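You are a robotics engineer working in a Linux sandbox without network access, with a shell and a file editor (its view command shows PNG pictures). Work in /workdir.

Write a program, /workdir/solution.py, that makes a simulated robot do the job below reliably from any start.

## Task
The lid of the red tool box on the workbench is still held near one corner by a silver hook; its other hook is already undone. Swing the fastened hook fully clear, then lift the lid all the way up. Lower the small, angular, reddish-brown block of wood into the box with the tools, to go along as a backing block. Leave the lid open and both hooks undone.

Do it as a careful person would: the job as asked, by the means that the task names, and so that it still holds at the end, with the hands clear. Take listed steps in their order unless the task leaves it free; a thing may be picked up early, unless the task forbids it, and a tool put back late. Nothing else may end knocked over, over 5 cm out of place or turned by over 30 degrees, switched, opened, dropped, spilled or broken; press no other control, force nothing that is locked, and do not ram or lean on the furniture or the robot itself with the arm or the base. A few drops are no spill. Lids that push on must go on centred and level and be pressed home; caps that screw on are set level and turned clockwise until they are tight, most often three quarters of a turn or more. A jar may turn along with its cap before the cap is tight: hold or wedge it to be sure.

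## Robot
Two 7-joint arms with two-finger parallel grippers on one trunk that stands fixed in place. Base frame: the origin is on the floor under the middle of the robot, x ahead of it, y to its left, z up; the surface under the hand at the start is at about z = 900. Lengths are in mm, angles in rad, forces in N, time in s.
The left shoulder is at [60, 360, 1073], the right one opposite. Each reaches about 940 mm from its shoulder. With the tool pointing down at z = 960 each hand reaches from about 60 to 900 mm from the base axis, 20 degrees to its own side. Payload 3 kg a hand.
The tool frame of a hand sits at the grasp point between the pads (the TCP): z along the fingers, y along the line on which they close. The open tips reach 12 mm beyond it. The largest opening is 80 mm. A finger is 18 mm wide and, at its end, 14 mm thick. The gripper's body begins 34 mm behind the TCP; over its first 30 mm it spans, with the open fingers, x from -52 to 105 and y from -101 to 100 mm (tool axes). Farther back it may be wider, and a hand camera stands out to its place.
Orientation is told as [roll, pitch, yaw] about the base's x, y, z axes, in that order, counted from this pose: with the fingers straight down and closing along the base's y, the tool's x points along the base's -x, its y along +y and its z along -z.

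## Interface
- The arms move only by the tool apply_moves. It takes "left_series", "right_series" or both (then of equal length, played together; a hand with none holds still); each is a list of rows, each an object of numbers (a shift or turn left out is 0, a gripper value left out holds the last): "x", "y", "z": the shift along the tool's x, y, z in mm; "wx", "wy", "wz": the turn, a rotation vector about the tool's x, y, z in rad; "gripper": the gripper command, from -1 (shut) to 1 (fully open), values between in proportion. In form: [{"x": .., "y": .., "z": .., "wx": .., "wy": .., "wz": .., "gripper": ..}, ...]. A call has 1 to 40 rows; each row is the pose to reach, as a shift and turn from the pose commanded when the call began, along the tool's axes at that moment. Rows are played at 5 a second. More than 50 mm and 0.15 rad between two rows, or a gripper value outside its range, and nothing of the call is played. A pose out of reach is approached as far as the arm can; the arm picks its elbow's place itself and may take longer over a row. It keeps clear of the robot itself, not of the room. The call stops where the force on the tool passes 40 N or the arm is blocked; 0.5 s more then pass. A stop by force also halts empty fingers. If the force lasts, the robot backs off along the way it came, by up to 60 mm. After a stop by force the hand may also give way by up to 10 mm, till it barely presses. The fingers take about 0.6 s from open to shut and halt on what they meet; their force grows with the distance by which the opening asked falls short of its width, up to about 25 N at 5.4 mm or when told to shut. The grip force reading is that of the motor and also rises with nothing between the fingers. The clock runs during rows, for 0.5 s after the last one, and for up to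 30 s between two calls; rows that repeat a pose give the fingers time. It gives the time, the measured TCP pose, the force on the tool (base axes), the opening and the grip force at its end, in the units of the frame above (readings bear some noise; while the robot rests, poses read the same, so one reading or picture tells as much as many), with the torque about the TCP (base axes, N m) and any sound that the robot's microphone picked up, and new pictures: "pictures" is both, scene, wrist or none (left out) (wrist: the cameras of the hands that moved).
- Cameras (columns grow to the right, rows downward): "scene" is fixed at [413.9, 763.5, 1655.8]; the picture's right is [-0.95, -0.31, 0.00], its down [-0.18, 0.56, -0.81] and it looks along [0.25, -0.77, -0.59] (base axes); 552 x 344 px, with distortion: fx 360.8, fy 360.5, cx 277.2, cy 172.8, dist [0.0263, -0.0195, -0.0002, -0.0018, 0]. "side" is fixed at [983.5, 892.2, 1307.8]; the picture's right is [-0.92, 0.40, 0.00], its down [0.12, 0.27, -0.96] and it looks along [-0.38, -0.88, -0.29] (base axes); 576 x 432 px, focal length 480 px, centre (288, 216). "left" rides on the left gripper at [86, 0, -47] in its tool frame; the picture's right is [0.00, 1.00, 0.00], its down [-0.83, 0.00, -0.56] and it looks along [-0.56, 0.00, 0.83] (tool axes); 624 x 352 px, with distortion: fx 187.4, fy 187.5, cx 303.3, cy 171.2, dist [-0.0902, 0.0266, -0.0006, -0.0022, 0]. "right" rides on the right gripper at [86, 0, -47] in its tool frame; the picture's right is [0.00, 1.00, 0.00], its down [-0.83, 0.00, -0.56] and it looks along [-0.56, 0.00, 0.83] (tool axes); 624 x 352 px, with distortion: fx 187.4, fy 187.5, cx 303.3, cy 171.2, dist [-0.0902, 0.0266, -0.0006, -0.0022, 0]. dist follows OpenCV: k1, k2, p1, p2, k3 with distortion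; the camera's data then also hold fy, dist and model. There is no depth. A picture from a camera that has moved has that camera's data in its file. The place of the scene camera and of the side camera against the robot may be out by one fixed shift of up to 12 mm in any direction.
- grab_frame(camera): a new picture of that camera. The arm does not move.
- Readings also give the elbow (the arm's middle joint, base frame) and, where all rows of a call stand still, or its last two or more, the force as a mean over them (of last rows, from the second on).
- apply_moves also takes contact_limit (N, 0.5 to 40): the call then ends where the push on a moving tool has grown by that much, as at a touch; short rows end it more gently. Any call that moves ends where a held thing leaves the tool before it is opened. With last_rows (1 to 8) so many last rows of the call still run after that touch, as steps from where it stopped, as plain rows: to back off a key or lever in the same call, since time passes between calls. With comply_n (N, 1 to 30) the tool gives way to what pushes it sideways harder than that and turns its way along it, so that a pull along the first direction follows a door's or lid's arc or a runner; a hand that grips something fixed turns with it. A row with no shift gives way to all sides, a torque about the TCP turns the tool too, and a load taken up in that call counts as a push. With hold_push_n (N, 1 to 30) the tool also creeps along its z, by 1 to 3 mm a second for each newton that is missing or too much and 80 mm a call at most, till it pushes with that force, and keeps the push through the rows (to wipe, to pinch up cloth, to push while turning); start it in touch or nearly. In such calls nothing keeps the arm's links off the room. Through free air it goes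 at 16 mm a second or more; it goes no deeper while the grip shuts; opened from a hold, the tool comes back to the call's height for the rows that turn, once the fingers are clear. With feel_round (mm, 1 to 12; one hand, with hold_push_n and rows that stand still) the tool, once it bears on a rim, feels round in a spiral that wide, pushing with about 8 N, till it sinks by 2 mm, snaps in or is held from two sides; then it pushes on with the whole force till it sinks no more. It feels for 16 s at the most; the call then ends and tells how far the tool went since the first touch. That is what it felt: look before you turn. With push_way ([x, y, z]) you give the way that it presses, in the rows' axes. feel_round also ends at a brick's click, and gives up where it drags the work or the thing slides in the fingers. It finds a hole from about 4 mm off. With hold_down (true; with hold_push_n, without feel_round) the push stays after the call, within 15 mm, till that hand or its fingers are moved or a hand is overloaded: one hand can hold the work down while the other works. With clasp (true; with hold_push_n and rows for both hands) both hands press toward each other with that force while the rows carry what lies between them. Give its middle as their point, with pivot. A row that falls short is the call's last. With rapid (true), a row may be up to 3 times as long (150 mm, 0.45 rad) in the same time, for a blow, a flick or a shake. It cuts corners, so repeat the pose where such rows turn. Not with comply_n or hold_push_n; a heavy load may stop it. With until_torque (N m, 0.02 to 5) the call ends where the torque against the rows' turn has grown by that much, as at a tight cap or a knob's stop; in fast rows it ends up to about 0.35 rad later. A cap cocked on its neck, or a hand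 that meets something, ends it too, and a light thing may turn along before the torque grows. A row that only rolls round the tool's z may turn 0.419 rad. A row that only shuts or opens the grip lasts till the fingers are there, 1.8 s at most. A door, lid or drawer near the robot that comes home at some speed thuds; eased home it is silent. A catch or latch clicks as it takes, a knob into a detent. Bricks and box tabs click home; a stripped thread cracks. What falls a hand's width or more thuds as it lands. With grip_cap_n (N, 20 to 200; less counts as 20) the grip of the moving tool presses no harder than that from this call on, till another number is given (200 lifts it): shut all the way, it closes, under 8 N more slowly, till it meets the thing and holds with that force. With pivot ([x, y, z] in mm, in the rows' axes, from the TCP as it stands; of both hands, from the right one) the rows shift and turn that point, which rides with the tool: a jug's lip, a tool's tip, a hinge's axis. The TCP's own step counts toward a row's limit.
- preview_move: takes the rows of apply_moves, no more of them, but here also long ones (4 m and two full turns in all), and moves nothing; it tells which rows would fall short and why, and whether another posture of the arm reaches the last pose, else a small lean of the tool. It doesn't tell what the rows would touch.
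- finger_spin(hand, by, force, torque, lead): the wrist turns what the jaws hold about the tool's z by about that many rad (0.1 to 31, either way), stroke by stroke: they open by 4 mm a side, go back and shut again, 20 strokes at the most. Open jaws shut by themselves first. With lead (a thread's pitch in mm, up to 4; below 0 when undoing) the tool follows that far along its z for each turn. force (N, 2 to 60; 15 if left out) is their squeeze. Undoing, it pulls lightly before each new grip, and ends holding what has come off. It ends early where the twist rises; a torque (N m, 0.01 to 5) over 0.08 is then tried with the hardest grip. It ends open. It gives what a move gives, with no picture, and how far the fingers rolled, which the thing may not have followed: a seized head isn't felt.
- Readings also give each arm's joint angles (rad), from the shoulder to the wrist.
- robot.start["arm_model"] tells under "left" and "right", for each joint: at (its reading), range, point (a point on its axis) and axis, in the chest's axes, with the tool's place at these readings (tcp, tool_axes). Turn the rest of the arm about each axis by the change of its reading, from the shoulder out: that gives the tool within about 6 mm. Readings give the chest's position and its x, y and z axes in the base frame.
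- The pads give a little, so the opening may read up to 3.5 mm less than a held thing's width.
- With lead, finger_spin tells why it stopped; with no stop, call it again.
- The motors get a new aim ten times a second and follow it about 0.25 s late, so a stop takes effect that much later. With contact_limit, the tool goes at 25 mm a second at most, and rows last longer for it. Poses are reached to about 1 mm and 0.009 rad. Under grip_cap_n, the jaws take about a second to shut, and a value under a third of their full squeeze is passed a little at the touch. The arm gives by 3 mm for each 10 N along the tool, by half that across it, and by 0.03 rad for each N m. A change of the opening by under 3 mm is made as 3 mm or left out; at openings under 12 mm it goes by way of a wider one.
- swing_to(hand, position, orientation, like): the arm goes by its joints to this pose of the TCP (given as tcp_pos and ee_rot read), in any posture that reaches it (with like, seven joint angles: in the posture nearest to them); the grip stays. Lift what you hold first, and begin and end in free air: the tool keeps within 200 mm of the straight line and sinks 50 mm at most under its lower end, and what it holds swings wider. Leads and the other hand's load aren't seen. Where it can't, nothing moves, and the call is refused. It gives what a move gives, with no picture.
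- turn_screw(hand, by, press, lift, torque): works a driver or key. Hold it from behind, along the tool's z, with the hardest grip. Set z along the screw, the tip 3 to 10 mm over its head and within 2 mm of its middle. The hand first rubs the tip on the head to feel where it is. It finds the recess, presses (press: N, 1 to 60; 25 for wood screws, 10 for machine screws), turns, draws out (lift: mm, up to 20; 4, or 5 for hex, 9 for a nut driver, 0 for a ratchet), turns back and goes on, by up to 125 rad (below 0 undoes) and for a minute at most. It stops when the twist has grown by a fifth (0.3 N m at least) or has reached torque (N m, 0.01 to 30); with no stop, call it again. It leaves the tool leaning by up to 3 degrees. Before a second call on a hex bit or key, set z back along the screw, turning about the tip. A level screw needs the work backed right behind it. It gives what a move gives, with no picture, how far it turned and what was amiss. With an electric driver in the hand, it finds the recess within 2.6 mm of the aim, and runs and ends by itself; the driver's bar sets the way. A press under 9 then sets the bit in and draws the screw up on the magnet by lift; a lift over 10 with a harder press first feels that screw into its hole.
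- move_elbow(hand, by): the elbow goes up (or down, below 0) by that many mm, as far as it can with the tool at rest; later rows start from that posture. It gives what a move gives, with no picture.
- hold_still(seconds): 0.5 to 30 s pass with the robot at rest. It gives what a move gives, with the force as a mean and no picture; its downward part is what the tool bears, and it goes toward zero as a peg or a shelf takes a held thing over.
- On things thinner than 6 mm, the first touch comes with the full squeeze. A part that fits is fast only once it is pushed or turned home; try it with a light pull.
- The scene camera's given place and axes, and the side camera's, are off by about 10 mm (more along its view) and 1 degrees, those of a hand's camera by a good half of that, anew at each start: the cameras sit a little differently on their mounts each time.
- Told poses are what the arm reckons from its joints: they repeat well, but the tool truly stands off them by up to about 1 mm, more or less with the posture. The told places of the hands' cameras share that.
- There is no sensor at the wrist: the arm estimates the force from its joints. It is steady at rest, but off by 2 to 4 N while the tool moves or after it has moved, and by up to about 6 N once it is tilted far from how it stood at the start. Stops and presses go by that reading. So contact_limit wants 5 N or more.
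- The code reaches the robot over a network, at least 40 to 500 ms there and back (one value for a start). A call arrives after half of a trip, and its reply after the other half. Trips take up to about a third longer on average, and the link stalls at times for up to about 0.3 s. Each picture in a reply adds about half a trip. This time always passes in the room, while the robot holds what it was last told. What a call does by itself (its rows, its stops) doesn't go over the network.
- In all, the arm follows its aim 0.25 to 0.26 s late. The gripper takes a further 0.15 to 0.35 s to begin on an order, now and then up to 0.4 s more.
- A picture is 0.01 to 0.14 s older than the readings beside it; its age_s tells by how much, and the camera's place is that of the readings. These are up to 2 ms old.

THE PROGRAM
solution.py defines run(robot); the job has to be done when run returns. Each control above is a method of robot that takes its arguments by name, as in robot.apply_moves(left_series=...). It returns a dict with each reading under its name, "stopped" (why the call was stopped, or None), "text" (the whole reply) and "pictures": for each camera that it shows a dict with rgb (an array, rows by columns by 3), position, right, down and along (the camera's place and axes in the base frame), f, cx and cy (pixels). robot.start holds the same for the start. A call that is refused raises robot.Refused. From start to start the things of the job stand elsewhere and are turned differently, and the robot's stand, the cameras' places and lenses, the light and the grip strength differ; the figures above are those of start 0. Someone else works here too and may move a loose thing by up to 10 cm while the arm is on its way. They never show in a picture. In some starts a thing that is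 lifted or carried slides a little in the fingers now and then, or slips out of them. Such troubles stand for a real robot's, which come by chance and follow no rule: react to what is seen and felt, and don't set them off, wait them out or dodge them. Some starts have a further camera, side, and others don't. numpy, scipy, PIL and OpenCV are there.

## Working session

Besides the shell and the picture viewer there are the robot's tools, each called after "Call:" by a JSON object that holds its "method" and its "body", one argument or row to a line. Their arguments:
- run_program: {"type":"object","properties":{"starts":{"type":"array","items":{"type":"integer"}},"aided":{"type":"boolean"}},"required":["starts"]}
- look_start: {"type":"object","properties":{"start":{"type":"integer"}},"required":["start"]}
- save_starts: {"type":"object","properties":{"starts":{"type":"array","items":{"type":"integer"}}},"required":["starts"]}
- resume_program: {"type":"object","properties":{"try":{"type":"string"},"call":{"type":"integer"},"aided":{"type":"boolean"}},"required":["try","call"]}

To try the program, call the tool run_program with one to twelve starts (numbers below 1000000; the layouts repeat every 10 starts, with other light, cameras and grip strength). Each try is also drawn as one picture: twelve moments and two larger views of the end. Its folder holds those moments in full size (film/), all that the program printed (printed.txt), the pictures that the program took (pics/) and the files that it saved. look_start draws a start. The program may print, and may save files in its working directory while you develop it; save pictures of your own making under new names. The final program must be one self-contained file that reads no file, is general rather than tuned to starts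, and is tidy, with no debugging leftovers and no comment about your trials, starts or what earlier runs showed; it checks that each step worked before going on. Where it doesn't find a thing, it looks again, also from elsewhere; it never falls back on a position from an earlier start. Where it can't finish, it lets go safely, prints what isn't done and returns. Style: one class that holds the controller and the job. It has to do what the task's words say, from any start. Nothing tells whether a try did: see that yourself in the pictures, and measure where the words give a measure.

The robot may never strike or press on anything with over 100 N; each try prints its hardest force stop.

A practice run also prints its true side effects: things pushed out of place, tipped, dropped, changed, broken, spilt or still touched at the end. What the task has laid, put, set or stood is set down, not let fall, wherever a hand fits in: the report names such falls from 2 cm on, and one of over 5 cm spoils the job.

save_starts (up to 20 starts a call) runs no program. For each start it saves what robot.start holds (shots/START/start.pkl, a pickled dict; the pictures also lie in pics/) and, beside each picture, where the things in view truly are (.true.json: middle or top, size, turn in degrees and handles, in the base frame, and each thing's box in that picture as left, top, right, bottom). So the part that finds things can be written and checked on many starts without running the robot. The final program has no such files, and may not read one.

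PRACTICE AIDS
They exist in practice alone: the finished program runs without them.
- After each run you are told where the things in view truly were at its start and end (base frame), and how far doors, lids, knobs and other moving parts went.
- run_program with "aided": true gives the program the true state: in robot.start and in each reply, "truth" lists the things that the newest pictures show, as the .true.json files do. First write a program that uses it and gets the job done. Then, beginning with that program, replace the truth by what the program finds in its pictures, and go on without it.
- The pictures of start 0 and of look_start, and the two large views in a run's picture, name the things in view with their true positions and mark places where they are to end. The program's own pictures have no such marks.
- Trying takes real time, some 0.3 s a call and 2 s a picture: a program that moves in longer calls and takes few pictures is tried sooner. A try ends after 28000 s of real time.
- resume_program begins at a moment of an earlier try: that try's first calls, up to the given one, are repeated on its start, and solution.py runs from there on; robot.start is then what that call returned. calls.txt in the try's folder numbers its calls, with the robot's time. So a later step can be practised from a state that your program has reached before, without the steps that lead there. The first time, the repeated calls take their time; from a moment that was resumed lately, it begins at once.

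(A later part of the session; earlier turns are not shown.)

View /tmp/all_scene.png

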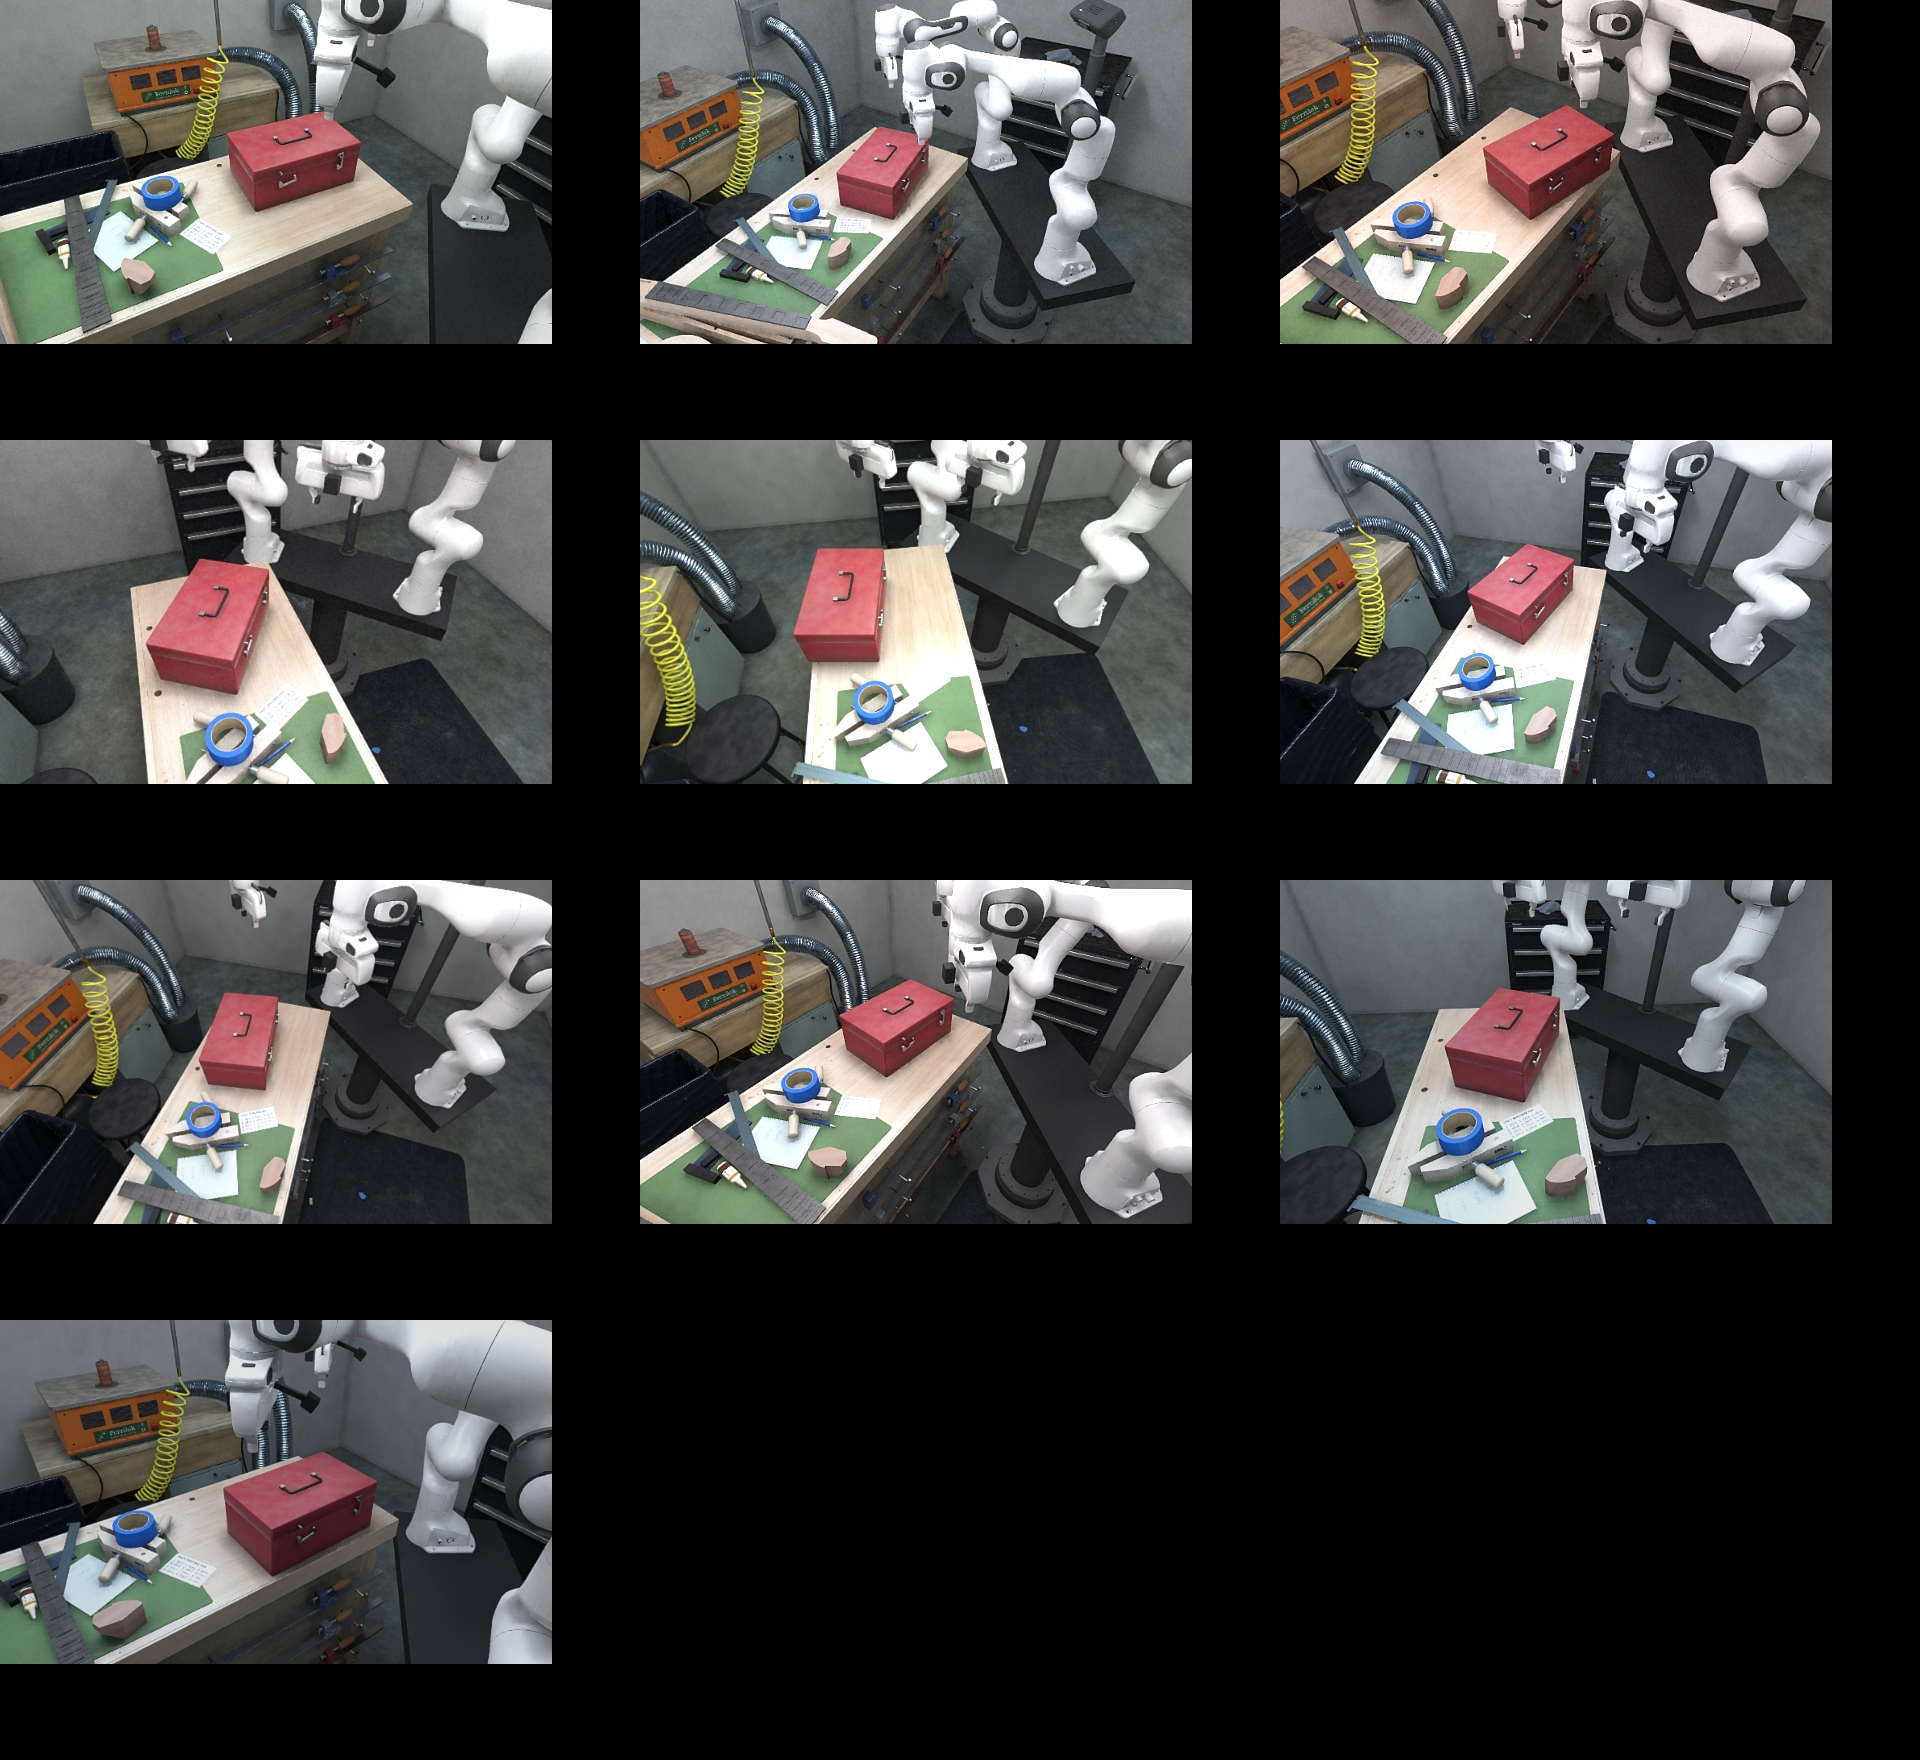

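View /tmp/all_left.png

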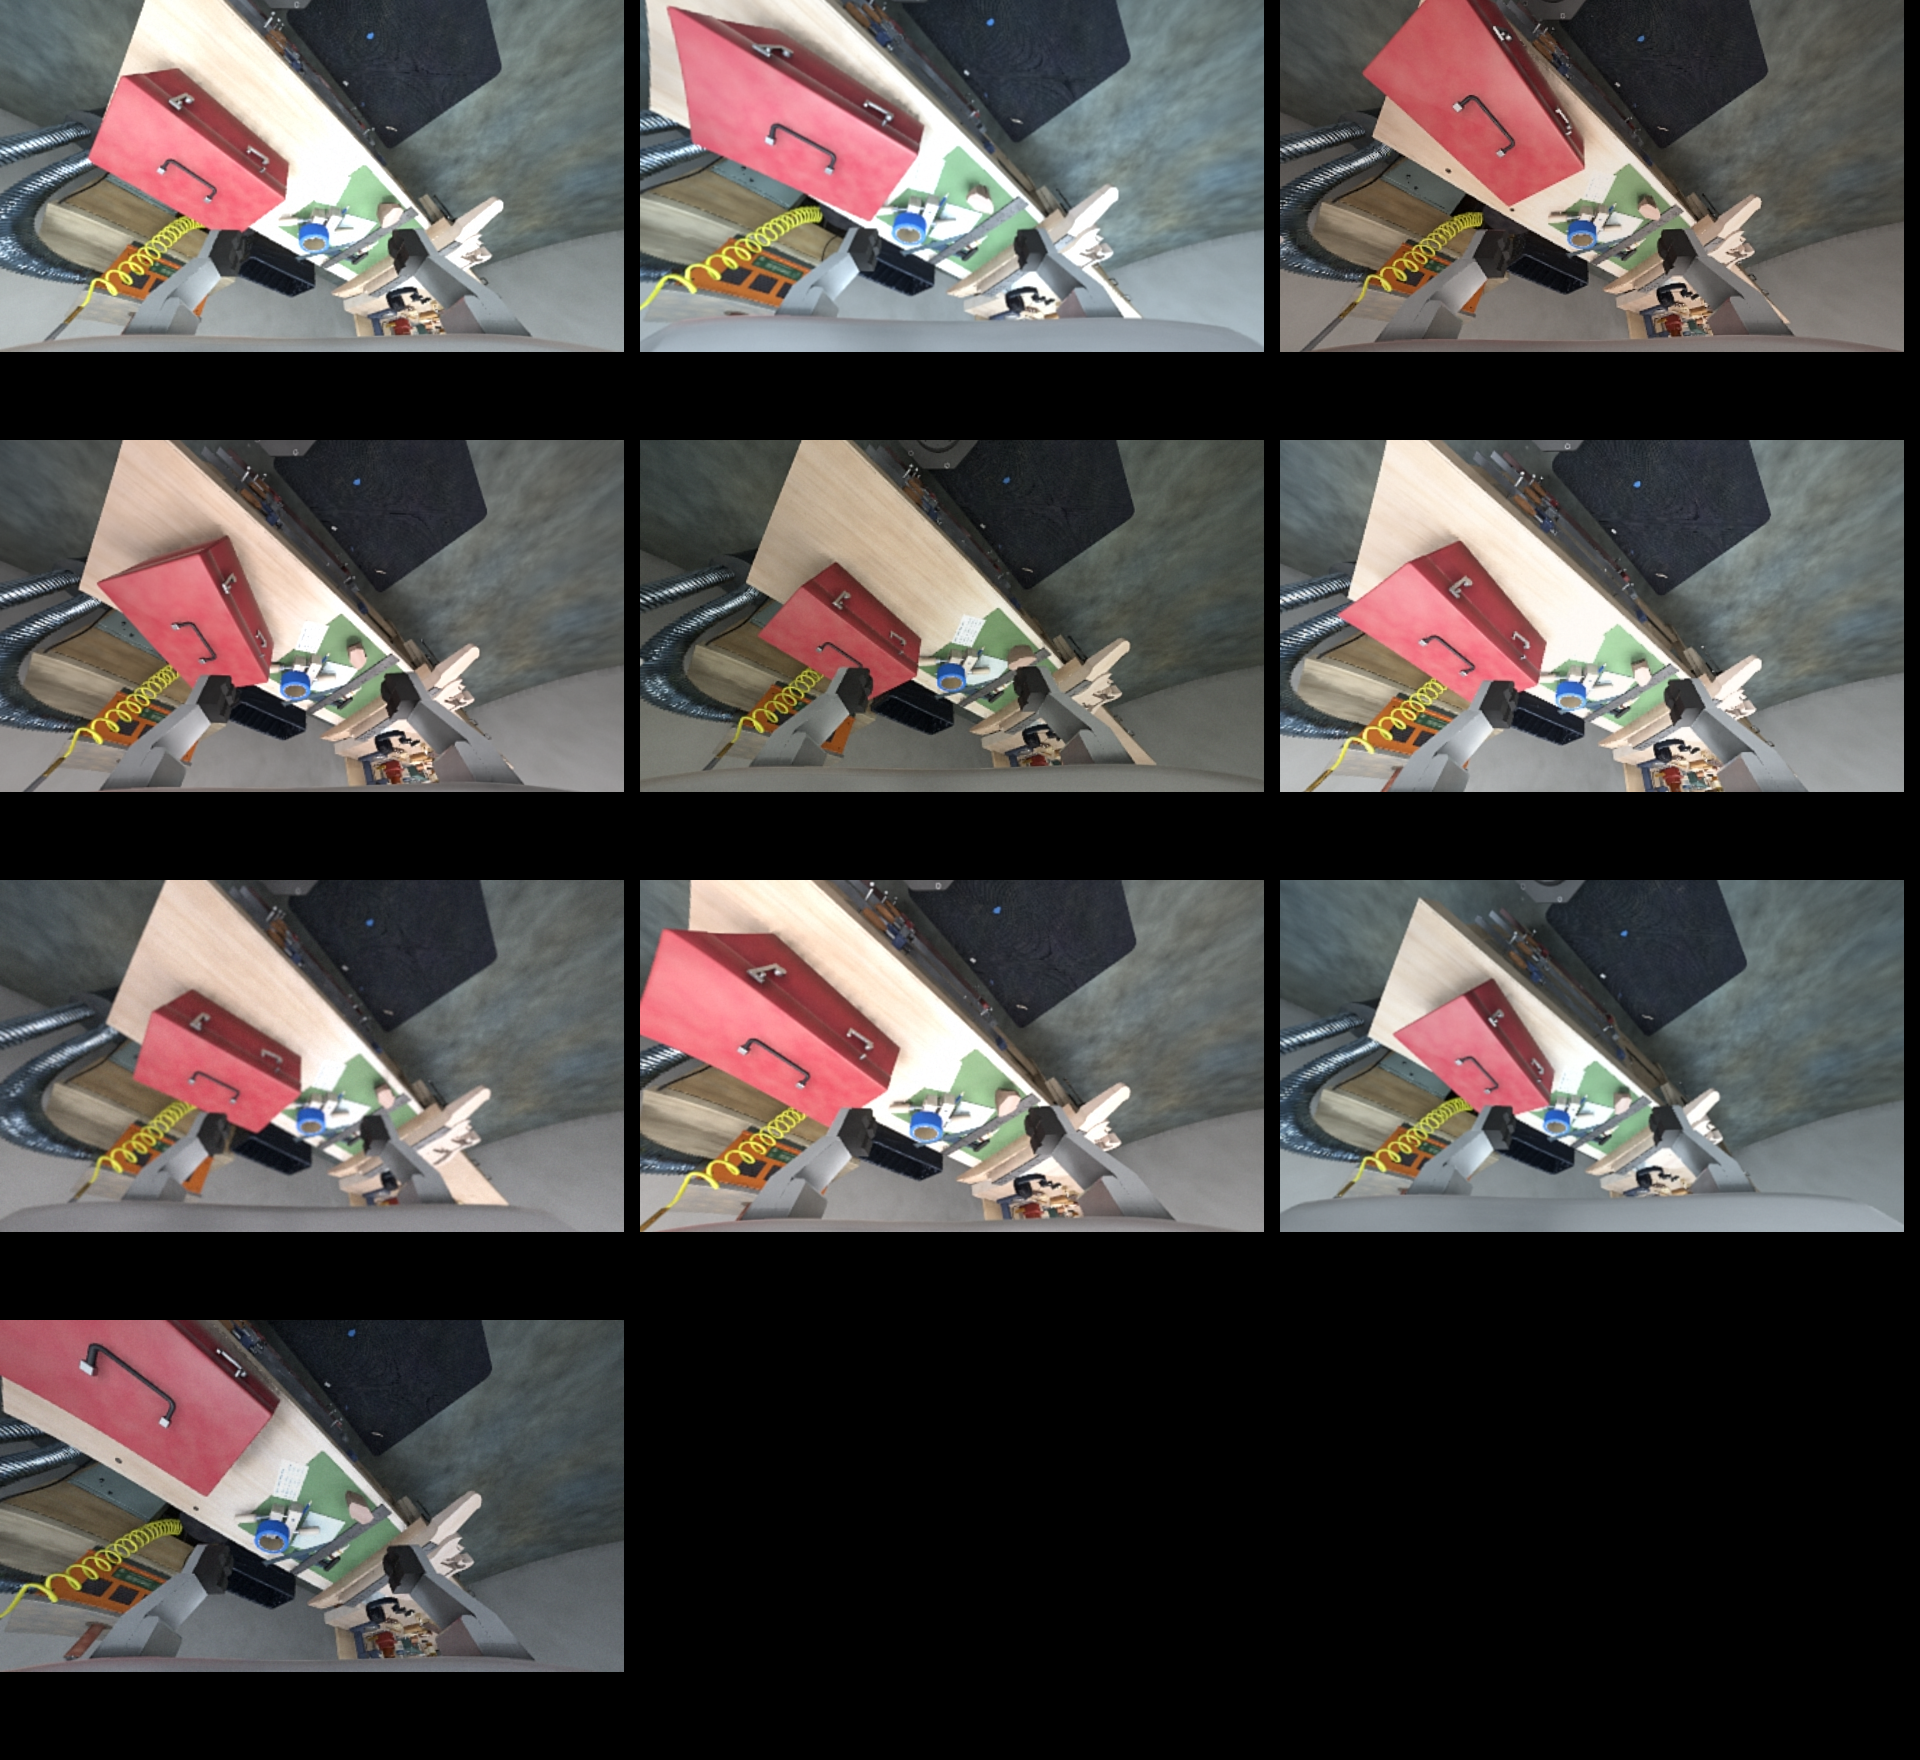

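View /tmp/all_side.png

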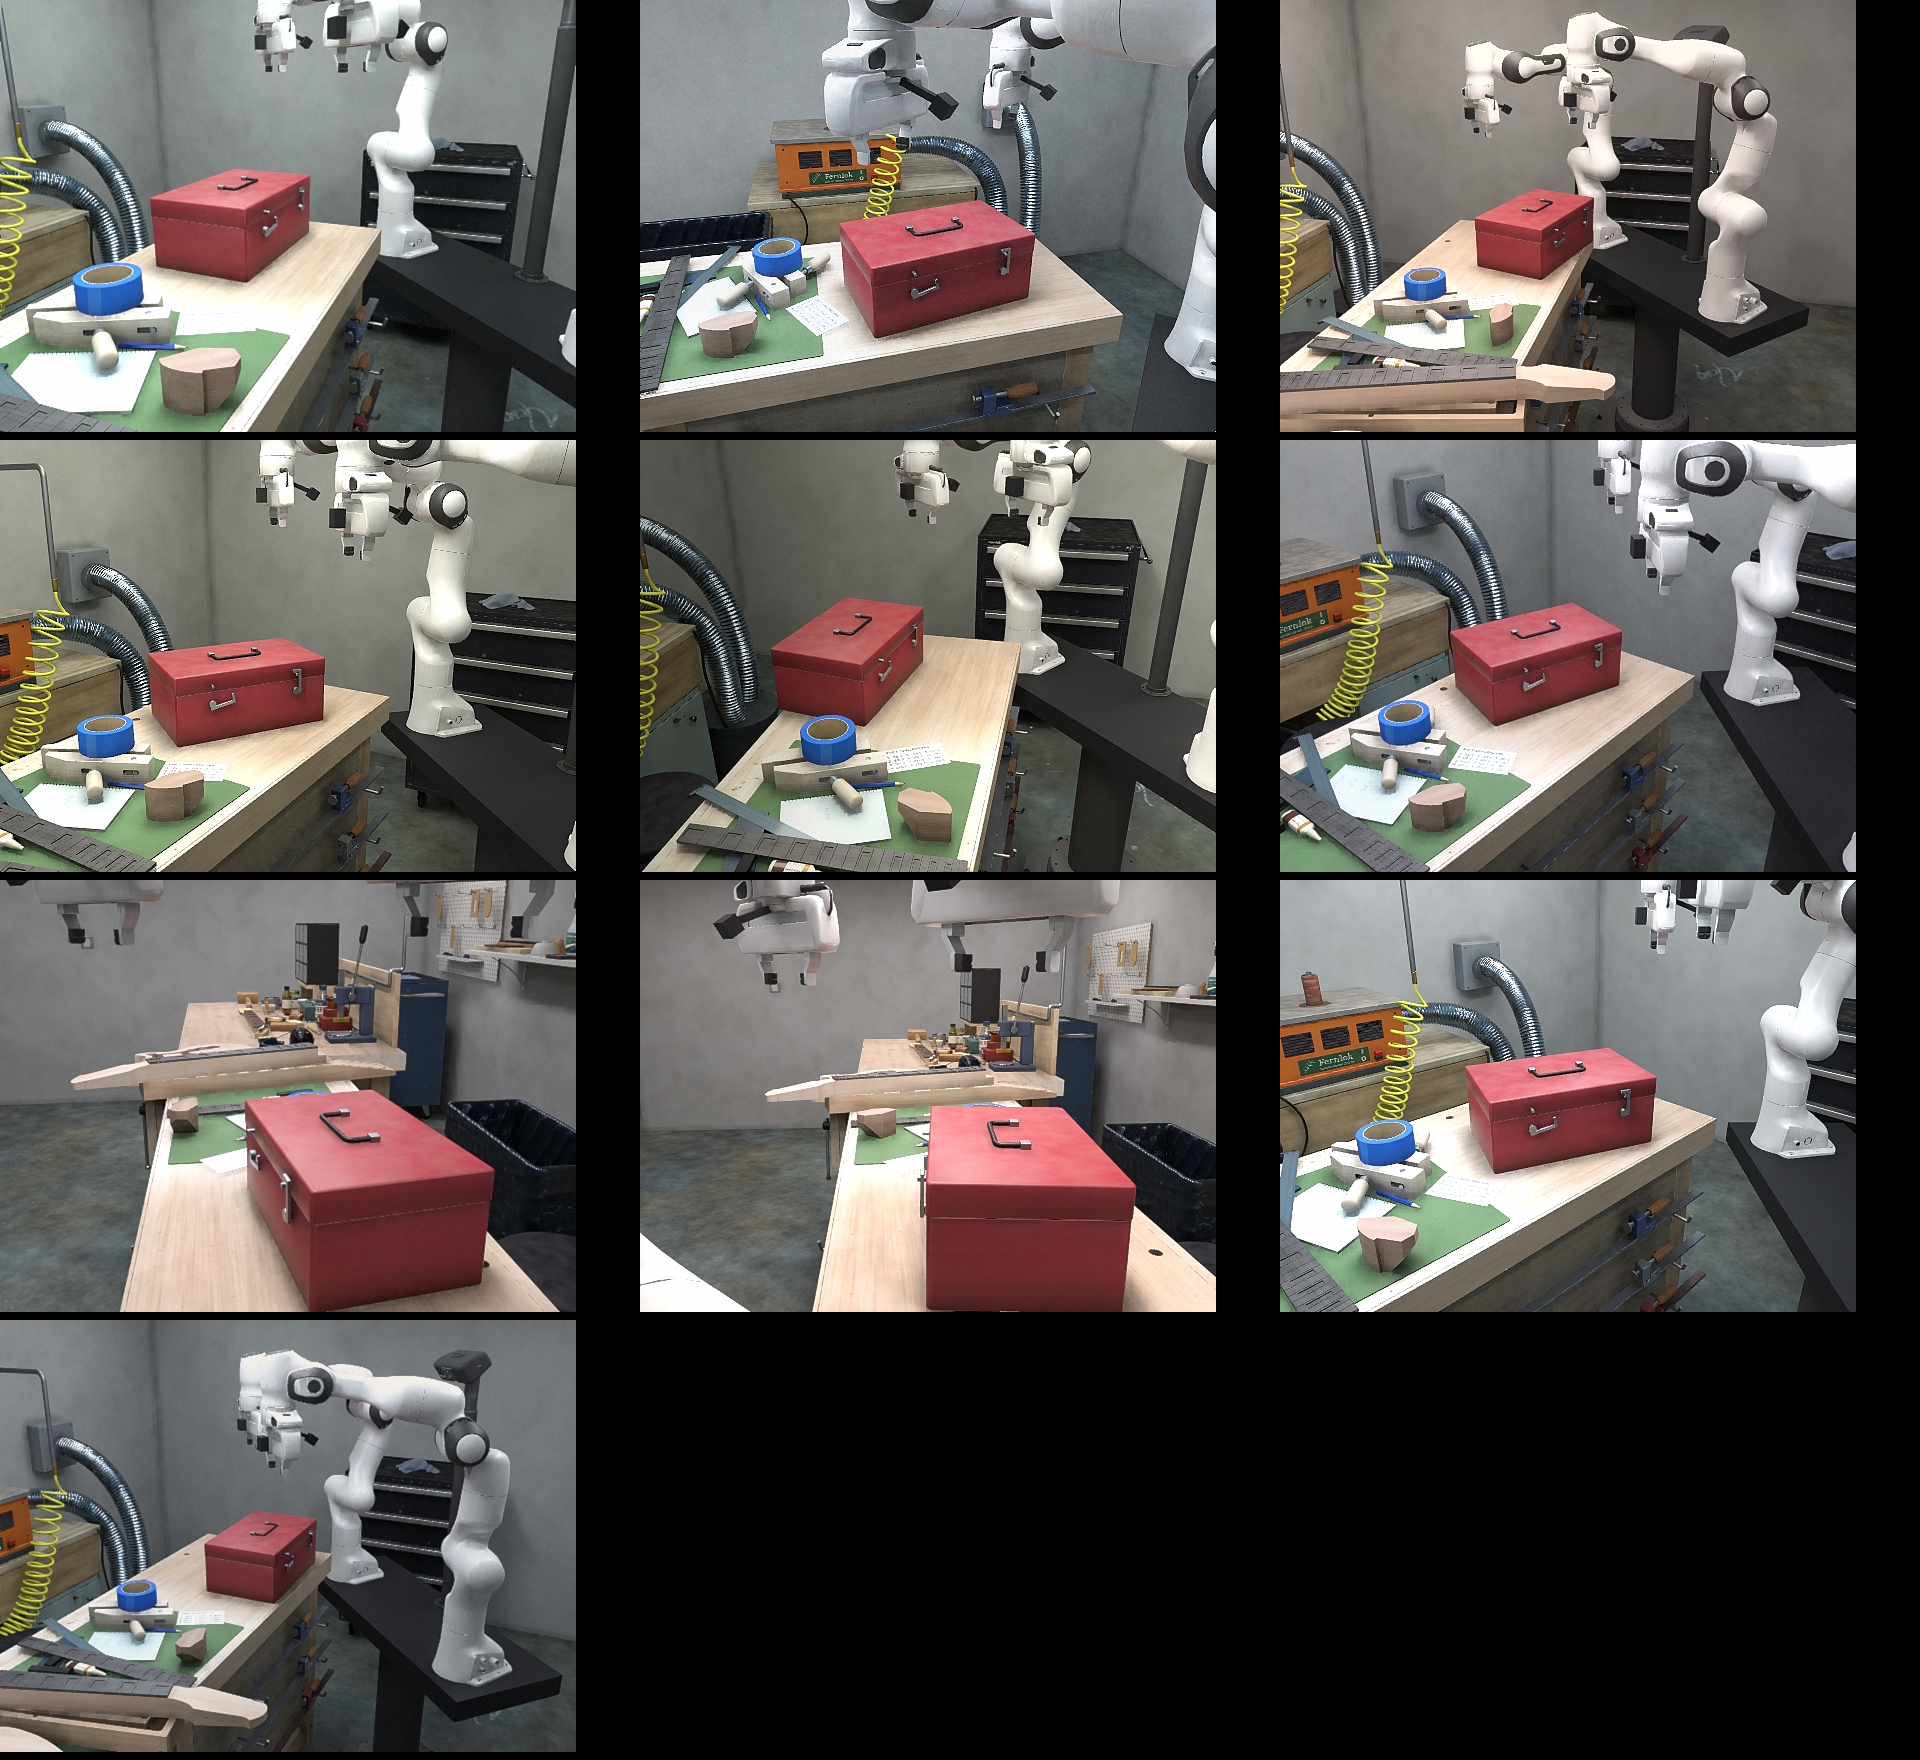

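```bash
mkdir -p /workdir/dev; cd /workdir; cat > dev/base.py <<'E'
import math, pickle
import numpy as np, cv2
from scipy.spatial.transform import Rotation as Rot
R0=np.diag([-1.,1.,-1.]); Z=np.array([0,0,1.])
def pose(R,p):
    T=np.eye(4);T[:3,:3]=R;T[:3,3]=p;return T
def rv(v): return Rot.from_rotvec(v).as_matrix()
def unit(v): v=np.asarray(v,float);return v/np.linalg.norm(v)
def axes(z,x):
    z=unit(z);x=unit(x-z*(z@x));return np.column_stack([x,np.cross(z,x),z])
class B:
    def __init__(s,robot):
        s.r=robot;s.last=robot.start;s.log=[];s.truth={};s.upd(robot.start)
    def upd(s,r):
        s.last={**s.last,**r}
        t=r.get('truth')
        if t:
            if isinstance(t,dict): t=t.get('things',t)
            for k in t: s.truth[k['name']]=k
        if r.get('pictures'):
            for c,p in r['pictures'].items():
                s.log.append(dict(cam=c,pic=p,T={h:s.tcp(h) for h in('left','right')},open={h:s.last[h+'_opening'] for h in('left','right')},truth=dict(s.truth)))
        return r
    def tcp(s,h):
        return pose(Rot.from_euler('xyz',s.last[h+'_ee_rot']).as_matrix()@R0,s.last[h+'_tcp_pos'])
    def rows(s,T0,Ts,step=45,ang=0.13,grip=None):
        out=[];A=T0
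        for T in Ts:
            w=Rot.from_matrix(A[:3,:3].T@T[:3,:3]).as_rotvec();d=T[:3,3]-A[:3,3]
            n=max(1,int(math.ceil(max(np.linalg.norm(d)/step,np.linalg.norm(w)/ang))))
            for i in range(1,n+1):
                P=np.linalg.inv(T0)@pose(A[:3,:3]@rv(w*i/n),A[:3,3]+d*i/n)
                r=dict(zip(('x','y','z','wx','wy','wz'),map(float,[*P[:3,3],*Rot.from_matrix(P[:3,:3]).as_rotvec()])))
                if grip is not None:r['gripper']=grip
                out.append(r)
            A=T
        return out
    def move(s,h,Ts,step=45,ang=0.13,grip=None,base=None,**k):
        if not isinstance(Ts,list):Ts=[Ts]
        rows=s.rows(s.tcp(h) if base is None else base,Ts,step,ang,grip)
        r=s.upd(s.r.apply_moves(**{h+'_series':rows},**k))
        E=np.linalg.inv(Ts[-1])@s.tcp(h)
        print(h,'t',r['clock'],'err',np.round(s.tcp(h)[:3,3]-Ts[-1][:3,3],1),round(Rot.from_matrix(E[:3,:3]).magnitude(),3),'F',r[h+'_ft_force'],'op',r[h+'_opening'],r[h+'_gripper_force'],'q',r[h+'_joint angles'],r['stopped'])
        ex=[l for l in r['text'].split('\n') if not l.startswith(('left_','right_','clock','chest'))]
        if ex: print('   ',ex)
        return r
    def grip(s,h,g,**k):
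        r=s.upd(s.r.apply_moves(**{h+'_series':[{'gripper':g}]},**k));print('grip',h,r[h+'_opening'],r[h+'_gripper_force'],r[h+'_ft_force']);return r
    def grab(s,c): return s.upd(s.r.grab_frame(camera=c))
    def save(s,n='log.pkl'): pickle.dump(s.log,open(n,'wb'))
    def boxframe(s):
        a=np.array(s.truth['right tool box hook']['pivot']);l=s.truth['red tool box lid'];b=s.truth['red tool box']
        y=math.radians(b['yaw']);return pose(rv(Z*y),[b['centre'][0],b['centre'][1],900])
def front(Bx,p,t,yaw=0,roll=0):
    t=math.radians(t)
    R=rv(Z*math.radians(yaw))@axes([math.sin(t),0,-math.cos(t)],np.array([-math.cos(t),0,-math.sin(t)]))@rv(Z*math.radians(roll))
    return Bx@pose(R,p)
E
cat > dev/e1.py <<'E'
def run(robot):
    b=B(robot);print(robot.start.get('truth'))
    Bx=b.boxframe()
    print(robot.preview_move(left_series=[dict(x=-600,y=0,z=300)])['text'])
    for p,t,y in [([-200,0,300],20,0),([-170,-100,170],30,0),([-150,-100,125],45,0),([-145,-100,115],30,0),([-150,-80,120],45,-35),([-150,-120,120],45,35),([-160,-100,180],30,0),([-150,100,125],45,0),([-150,100,125],30,-35),([-150,100,220],30,0),([-50,0,215],45,0),([-50,0,215],10,0),([-100,100,300],10,0)]:
        b.move('left',front(Bx,p,t,y),pictures='wrist')
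    c=np.array(b.truth['mahogany offcut']['centre'])
    for y,t,d in [(0,20,[-60,0,160]),(0,20,[-40,0,80]),(40,20,[-50,-30,80]),(-40,20,[-50,30,80]),(0,45,[-110,0,60])]:
        b.move('left',front(np.eye(4),c+d,t,y),pictures='wrist')
    b.save()
E
cat dev/base.py dev/e1.py > solution.py
```

```text
(no output)
```

Call:
{"method": "run_program", "body": {
  "starts": [0],
  "aided": true
}}

```text
start 0: the program ran to its end; ended at 34 s after 19 calls; force stops 0; side effects: tool box lid was not taken as far as it goes; picture: runs/002_start0/film.png
truly, at the start (base frame, mm): right tool box hook middle [501.0, -145.0, 1007.0], turned to 0.0 degrees (shut 0.0, open 80.0); red tool box lid middle [659.0, -159.0, 1049.0], turned to -0.0 degrees (shut 0.0, open 105.0); mahogany offcut middle [882.0, 373.0, 933.0], turned -180.0 degrees; red tool box middle [659.0, -160.0, 957.0], turned -47.0 degrees; left tool box hook middle [637.0, -17.0, 988.0], turned to 80.0 degrees (shut 0.0, open 80.0)
truly, at the end (base frame, mm): right tool box hook middle [504.0, -150.0, 1007.0], turned to 0.0 degrees (shut 0.0, open 80.0); red tool box lid middle [662.0, -162.0, 1049.0], turned to -0.0 degrees (shut 0.0, open 105.0); mahogany offcut middle [882.0, 373.0, 933.0], turned -180.0 degrees; red tool box middle [662.0, -163.0, 957.0], turned -46.0 degrees; fret spacing card middle [811.0, 176.0, 902.0], turned 163.0 degrees; blue pencil middle [921.0, 220.0, 906.0], turned 153.0 degrees; inner handscrew handle middle [991.0, 221.0, 927.0], turned to -0.0 degrees (shut 0.0, open 360.0); spiral notepad middle [1029.0, 265.0, 905.0], turned 159.0 degrees; wooden handscrew clamp middle [988.0, 163.0, 925.0], turned 162.0 degrees; loose ebony fretboard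 middle [1084.0, 333.0, 912.0], turned 138.0 degrees; blue masking tape roll middle [971.0, 121.0, 971.0], turned -135.0 degrees; green bench mat middle [1084.0, 354.0, 901.0], turned -135.0 degrees; handscrew jaw middle [987.0, 111.0, 925.0], turned to -0.0 degrees (shut -12.0, open 38.0); blue bar clamp middle [552.0, 141.0, 734.0], turned -135.0 degrees; outer handscrew handle middle [934.0, 48.0, 926.0], turned to -0.0 degrees (shut 0.0, open 360.0); small glue bottle middle [1121.0, 355.0, 911.0], turned 137.0 degrees
truly, parts that move: right tool box hook turns from 0 (shut) to 80 (open) degrees: 0 at the start, 0 to 0 on the way, 0 at the end; red tool box lid turns from 0 (shut) to 105 (open) degrees: -0 at the start, -0 to 0.4 on the way, -0 at the end; left tool box hook turns from 0 (shut) to 80 (open) degrees: 80 at the start, 80 to 80 on the way, 80 at the end; blue bar clamp handle turns from 0 (shut) to 360 (open) degrees: -0 at the start, -0 to -0 on the way, -0 at the end; blue bar clamp jaw slides from 0 (shut) to 420 (open) mm: 0 at the start, 0 to 0 on the way, 0 at the end; blue bar clamp pad slides from 0 (shut) to 25 (open) mm: -0 at the start, -0 to -0 on the way, -0 at the end; grey bar clamp handle turns from 0 (shut) to 360 (open) degrees: 0 at the start, 0 to 0 on the way, 0 at the end; grey bar clamp pad slides from 0 (shut) to 25 (open) mm: 0 at the start, 0 to 0 on the way, 0 at the end
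 0.784, 0.283, 0.314] None
    ["left joints allow a turn about the tool's z of: [5.236, -1.92]"]
left t 13.3 err [ 0.4 -0.5 -0.7] 0.006 F [1.4, -1.1, 0.8] op 80.0 0.1 q [2.234, 0.269, -1.405, 2.166, 0.536, 0.443, -0.347] None
    ["left joints allow a turn about the tool's z of: [3.491, -2.793]"]
left t 15.0 err [ 0.2  0.8 -0.5] 0.007 F [1.0, -0.3, 1.6] op 80.0 0.1 q [1.33, 0.323, -0.777, 2.063, 1.484, 0.335, -1.48] None
    ["left joints allow a turn about the tool's z of: [2.094, -3.491]"]
left t 16.9 err [0.6 4.8 0.3] 0.015 F [-2.5, 6.1, 1.5] op 79.6 0.1 q [1.218, 0.391, -0.841, 1.894, 0.967, 0.899, -1.562] None
    ["left joints allow a turn about the tool's z of: [2.094, -3.665]"]
left t 18.6 err [-0.9 -4.5 -0.4] 0.011 F [0.4, -0.9, 0.1] op 80.0 0.0 q [1.593, 0.244, -1.124, 1.955, 0.637, 0.649, -0.717] None
    ["left joints allow a turn about the tool's z of: [2.967, -2.967]"]
left t 20.1 err [-0.2  1.  -1. ] 0.004 F [1.0, 0.0, 1.0] op 80.0 0.1 q [1.485, 0.445, -0.841, 1.794, 0.993, 0.375, -0.808] None
    ["left joints allow a turn about the tool's z of: [4.189, -2.967]"]
left t 21.7 err [-0.3 -0.2  0. ] 0.008 F [0.1, -0.2, 0.2] op 80.0 0.1 q [1.311, 0.716, -0.941, 1.23, 0.627, 1.302, -0.398] None
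    ["left joints allow a turn about the tool's z of: [3.491, -2.618]"]
left t 23.2 err [-0.3 -0.9 -0.4] 0.007 F [-0.5, -1.2, -0.8] op 80.0 0.1 q [1.208, 0.602, -1.011, 1.194, 0.592, 1.438, -0.527] None
    ["left joints allow a turn about the tool's z of: [3.316, -2.618]"]
left t 25.9 err [-1.7  1.4 -0.5] 0.008 F [-0.1, -0.7, 0.7] op 80.0 0.0 q [0.724, 0.756, -1.068, 1.405, 0.805, 1.042, -0.405] None
    ["left joints allow a turn about the tool's z of: [3.491, -2.618]"]
left t 27.1 err [1.4 0.5 0.9] 0.01 F [0.3, -1.9, 1.7] op 80.0 0.1 q [0.665, 0.892, -0.995, 1.379, 0.899, 0.942, -0.44] None
    ["left joints allow a turn about the tool's z of: [3.84, -2.618]"]
left t 29.0 err [-1.  -0.8 -0.1] 0.004 F [-0.3, 0.0, 2.5] op 80.0 0.1 q [0.826, 1.037, -1.196, 1.351, 0.82, 1.042, 0.393] None
    ["left joints allow a turn about the tool's z of: [4.363, -1.745]"]
left t 32.1 err [ 0.5  0.7 -0.3] 0.013 F [-0.4, -0.9, -0.5] op 80.0 0.1 q [0.429, 0.808, -0.801, 1.309, 0.932, 1.119, -1.227] None
    ["left joints allow a turn about the tool's z of: [2.618, -3.316]"]
left t 34.2 err [-0.1  0.3  0.6] 0.009 F [1.4, -0.9, 2.1] op 80.0 0.0 q [0.768, 0.581, -0.763, 1.887, 1.504, 0.204, -1.154] None
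    ["left joints allow a turn about the tool's z of: [4.712, -3.142]"]
```

```bash
cd /workdir; ls runs/002_start0 runs/002_start0/pics; cut -c1-220 runs/002_start0/printed.txt | head -30; cat runs/002_start0/calls.txt | cut -c1-200 | head -8; cat > dev/mont.py <<'E'
import sys,glob
from PIL import Image,ImageDraw
def mont(fs,out,cols=3,scale=1):
    ims=[Image.open(f).convert('RGB') for f in fs]
    w=int(max(i.width for i in ims)*scale);h=int(max(i.height for i in ims)*scale)
    W=Image.new('RGB',(w*cols,h*((len(ims)+cols-1)//cols)))
    for i,(f,im) in enumerate(zip(fs,ims)):
        im=im.resize((int(im.width*scale),int(im.height*scale)),Image.LANCZOS);ImageDraw.Draw(im).text((3,3),f[-34:],fill=(255,255,0))
        W.paste(im,(w*(i%cols),h*(i//cols)))
    W.save(out)
if __name__=='__main__': mont(sys.argv[4:],sys.argv[1],int(sys.argv[2]),float(sys.argv[3]))
E
python3 dev/mont.py /tmp/m.png 3 1 $(ls runs/002_start0/pics/*left.png)
```

```text
runs/002_start0:
calls.txt
film
film.png
log.pkl
pics
printed.txt
solution.py

runs/002_start0/pics:
000_left.json
000_left.png
000_right.json
000_right.png
000_scene.json
000_scene.png
000_side.json
000_side.png
002_left.json
002_left.png
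003_left.json
003_left.png
004_left.json
004_left.png
006_left.json
006_left.png
007_left.json
007_left.png
008_left.json
008_left.png
010_left.json
010_left.png
011_left.json
011_left.png
012_left.json
012_left.png
014_left.json
014_left.png
015_left.json
015_left.png
016_left.json
016_left.png
017_left.json
017_left.png
019_left.json
019_left.png
020_left.json
020_left.png
021_left.json
021_left.png
023_left.json
023_left.png
024_left.json
024_left.png
[{'name': 'right tool box hook', 'centre': [501.0, -145.0, 1007.0], 'handles': [[498.0, -148.0, 1024.0]], 'moves': 'turns', 'axis': [0.69, -0.73, 0.0], 'pivot': [505.0, -142.0, 990.0], 'now': 0.0, 'shut_open': [0.0, 80.0
left hand would fall short: row 1 (row 1: the arm is stretched; short by 420.0 mm and 0.0 rad; no clear posture reaches the last pose from here)
left t 2.1 err [0.2 0.1 0.6] 0.003 F [-0.1, -0.7, 0.9] op 80.0 0.0 q [0.536, -0.101, 0.126, 1.958, 0.082, 0.941, -0.192] None
    ["left joints allow a turn about the tool's z of: [3.491, -2.269]"]
left t 3.6 err [-0.6 -0.2 -1. ] 0.007 F [1.4, 1.2, 1.0] op 80.0 0.1 q [0.607, 0.03, 0.241, 2.234, -0.054, 0.358, 0.065] None
    ["left joints allow a turn about the tool's z of: [3.665, -1.92]"]
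left t 5.0 err [ 0.9 -0.   0.8] 0.002 F [1.5, -0.3, 1.1] op 80.0 0.0 q [0.932, 0.183, -0.18, 2.295, -0.541, -0.138, 0.515] None
    ["left joints allow a turn about the tool's z of: [4.887, -3.142]"]
left t 6.4 err [-0.6  0.8 -0.2] 0.005 F [0.2, -0.5, 1.9] op 80.0 0.1 q [0.534, 0.188, 0.3, 2.192, -0.215, 0.246, 0.192] None
    ["left joints allow a turn about the tool's z of: [4.363, -2.793]"]
left t 8.2 err [-1.2  0.6 -0.1] 0.009 F [-4.9, 4.0, -1.6] op 79.2 0.1 q [-0.421, 0.475, 1.271, 2.243, 0.407, 0.14, -1.141] None
    ["left joints allow a turn about the tool's z of: [3.665, -3.665]"]
left t 11.4 err [-0.1 -0.9  0.8] 0.01 F [-1.9, 2.3, -0.1] op 79.6 0.0 q [2.269, 0.876, -1.363, 2.175, 0.784, 0.283, 0.314] None
    ["left joints allow a turn about the tool's z of: [5.236, -1.92]"]
left t 13.3 err [ 0.4 -0.5 -0.7] 0.006 F [1.4, -1.1, 0.8] op 80.0 0.1 q [2.234, 0.269, -1.405, 2.166, 0.536, 0.443, -0.347] None
    ["left joints allow a turn about the tool's z of: [3.491, -2.793]"]
left t 15.0 err [ 0.2  0.8 -0.5] 0.007 F [1.0, -0.3, 1.6] op 80.0 0.1 q [1.33, 0.323, -0.777, 2.063, 1.484, 0.335, -1.48] None
    ["left joints allow a turn about the tool's z of: [2.094, -3.491]"]
left t 16.9 err [0.6 4.8 0.3] 0.015 F [-2.5, 6.1, 1.5] op 79.6 0.1 q [1.218, 0.391, -0.841, 1.894, 0.967, 0.899, -1.562] None
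    ["left joints allow a turn about the tool's z of: [2.094, -3.665]"]
left t 18.6 err [-0.9 -4.5 -0.4] 0.011 F [0.4, -0.9, 0.1] op 80.0 0.0 q [1.593, 0.244, -1.124, 1.955, 0.637, 0.649, -0.717] None
    ["left joints allow a turn about the tool's z of: [2.967, -2.967]"]
left t 20.1 err [-0.2  1.  -1. ] 0.004 F [1.0, 0.0, 1.0] op 80.0 0.1 q [1.485, 0.445, -0.841, 1.794, 0.993, 0.375, -0.808] None
    ["left joints allow a turn about the tool's z of: [4.189, -2.967]"]
left t 21.7 err [-0.3 -0.2  0. ] 0.008 F [0.1, -0.2, 0.2] op 80.0 0.1 q [1.311, 0.716, -0.941, 1.23, 0.627, 1.302, -0.398] None
    ["left joints allow a turn about the tool's z of: [3.491, -2.618]"]
left t 23.2 err [-0.3 -0.9 -0.4] 0.007 F [-0.5, -1.2, -0.8] op 80.0 0.1 q [1.208, 0.602, -1.011, 1.194, 0.592, 1.438, -0.527] None
    ["left joints allow a turn about the tool's z of: [3.316, -2.618]"]
left t 25.9 err [-1.7  1.4 -0.5] 0.008 F [-0.1, -0.7, 0.7] op 80.0 0.0 q [0.724, 0.756, -1.068, 1.405, 0.805, 1.042, -0.405] None
    ["left joints allow a turn about the tool's z of: [3.491, -2.618]"]
1 0.1 s preview_move
2 2.1 s apply_moves
3 3.6 s apply_moves
4 5.0 s apply_moves
5 6.4 s apply_moves
6 8.2 s apply_moves
7 11.4 s apply_moves
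8 13.3 s apply_moves
```

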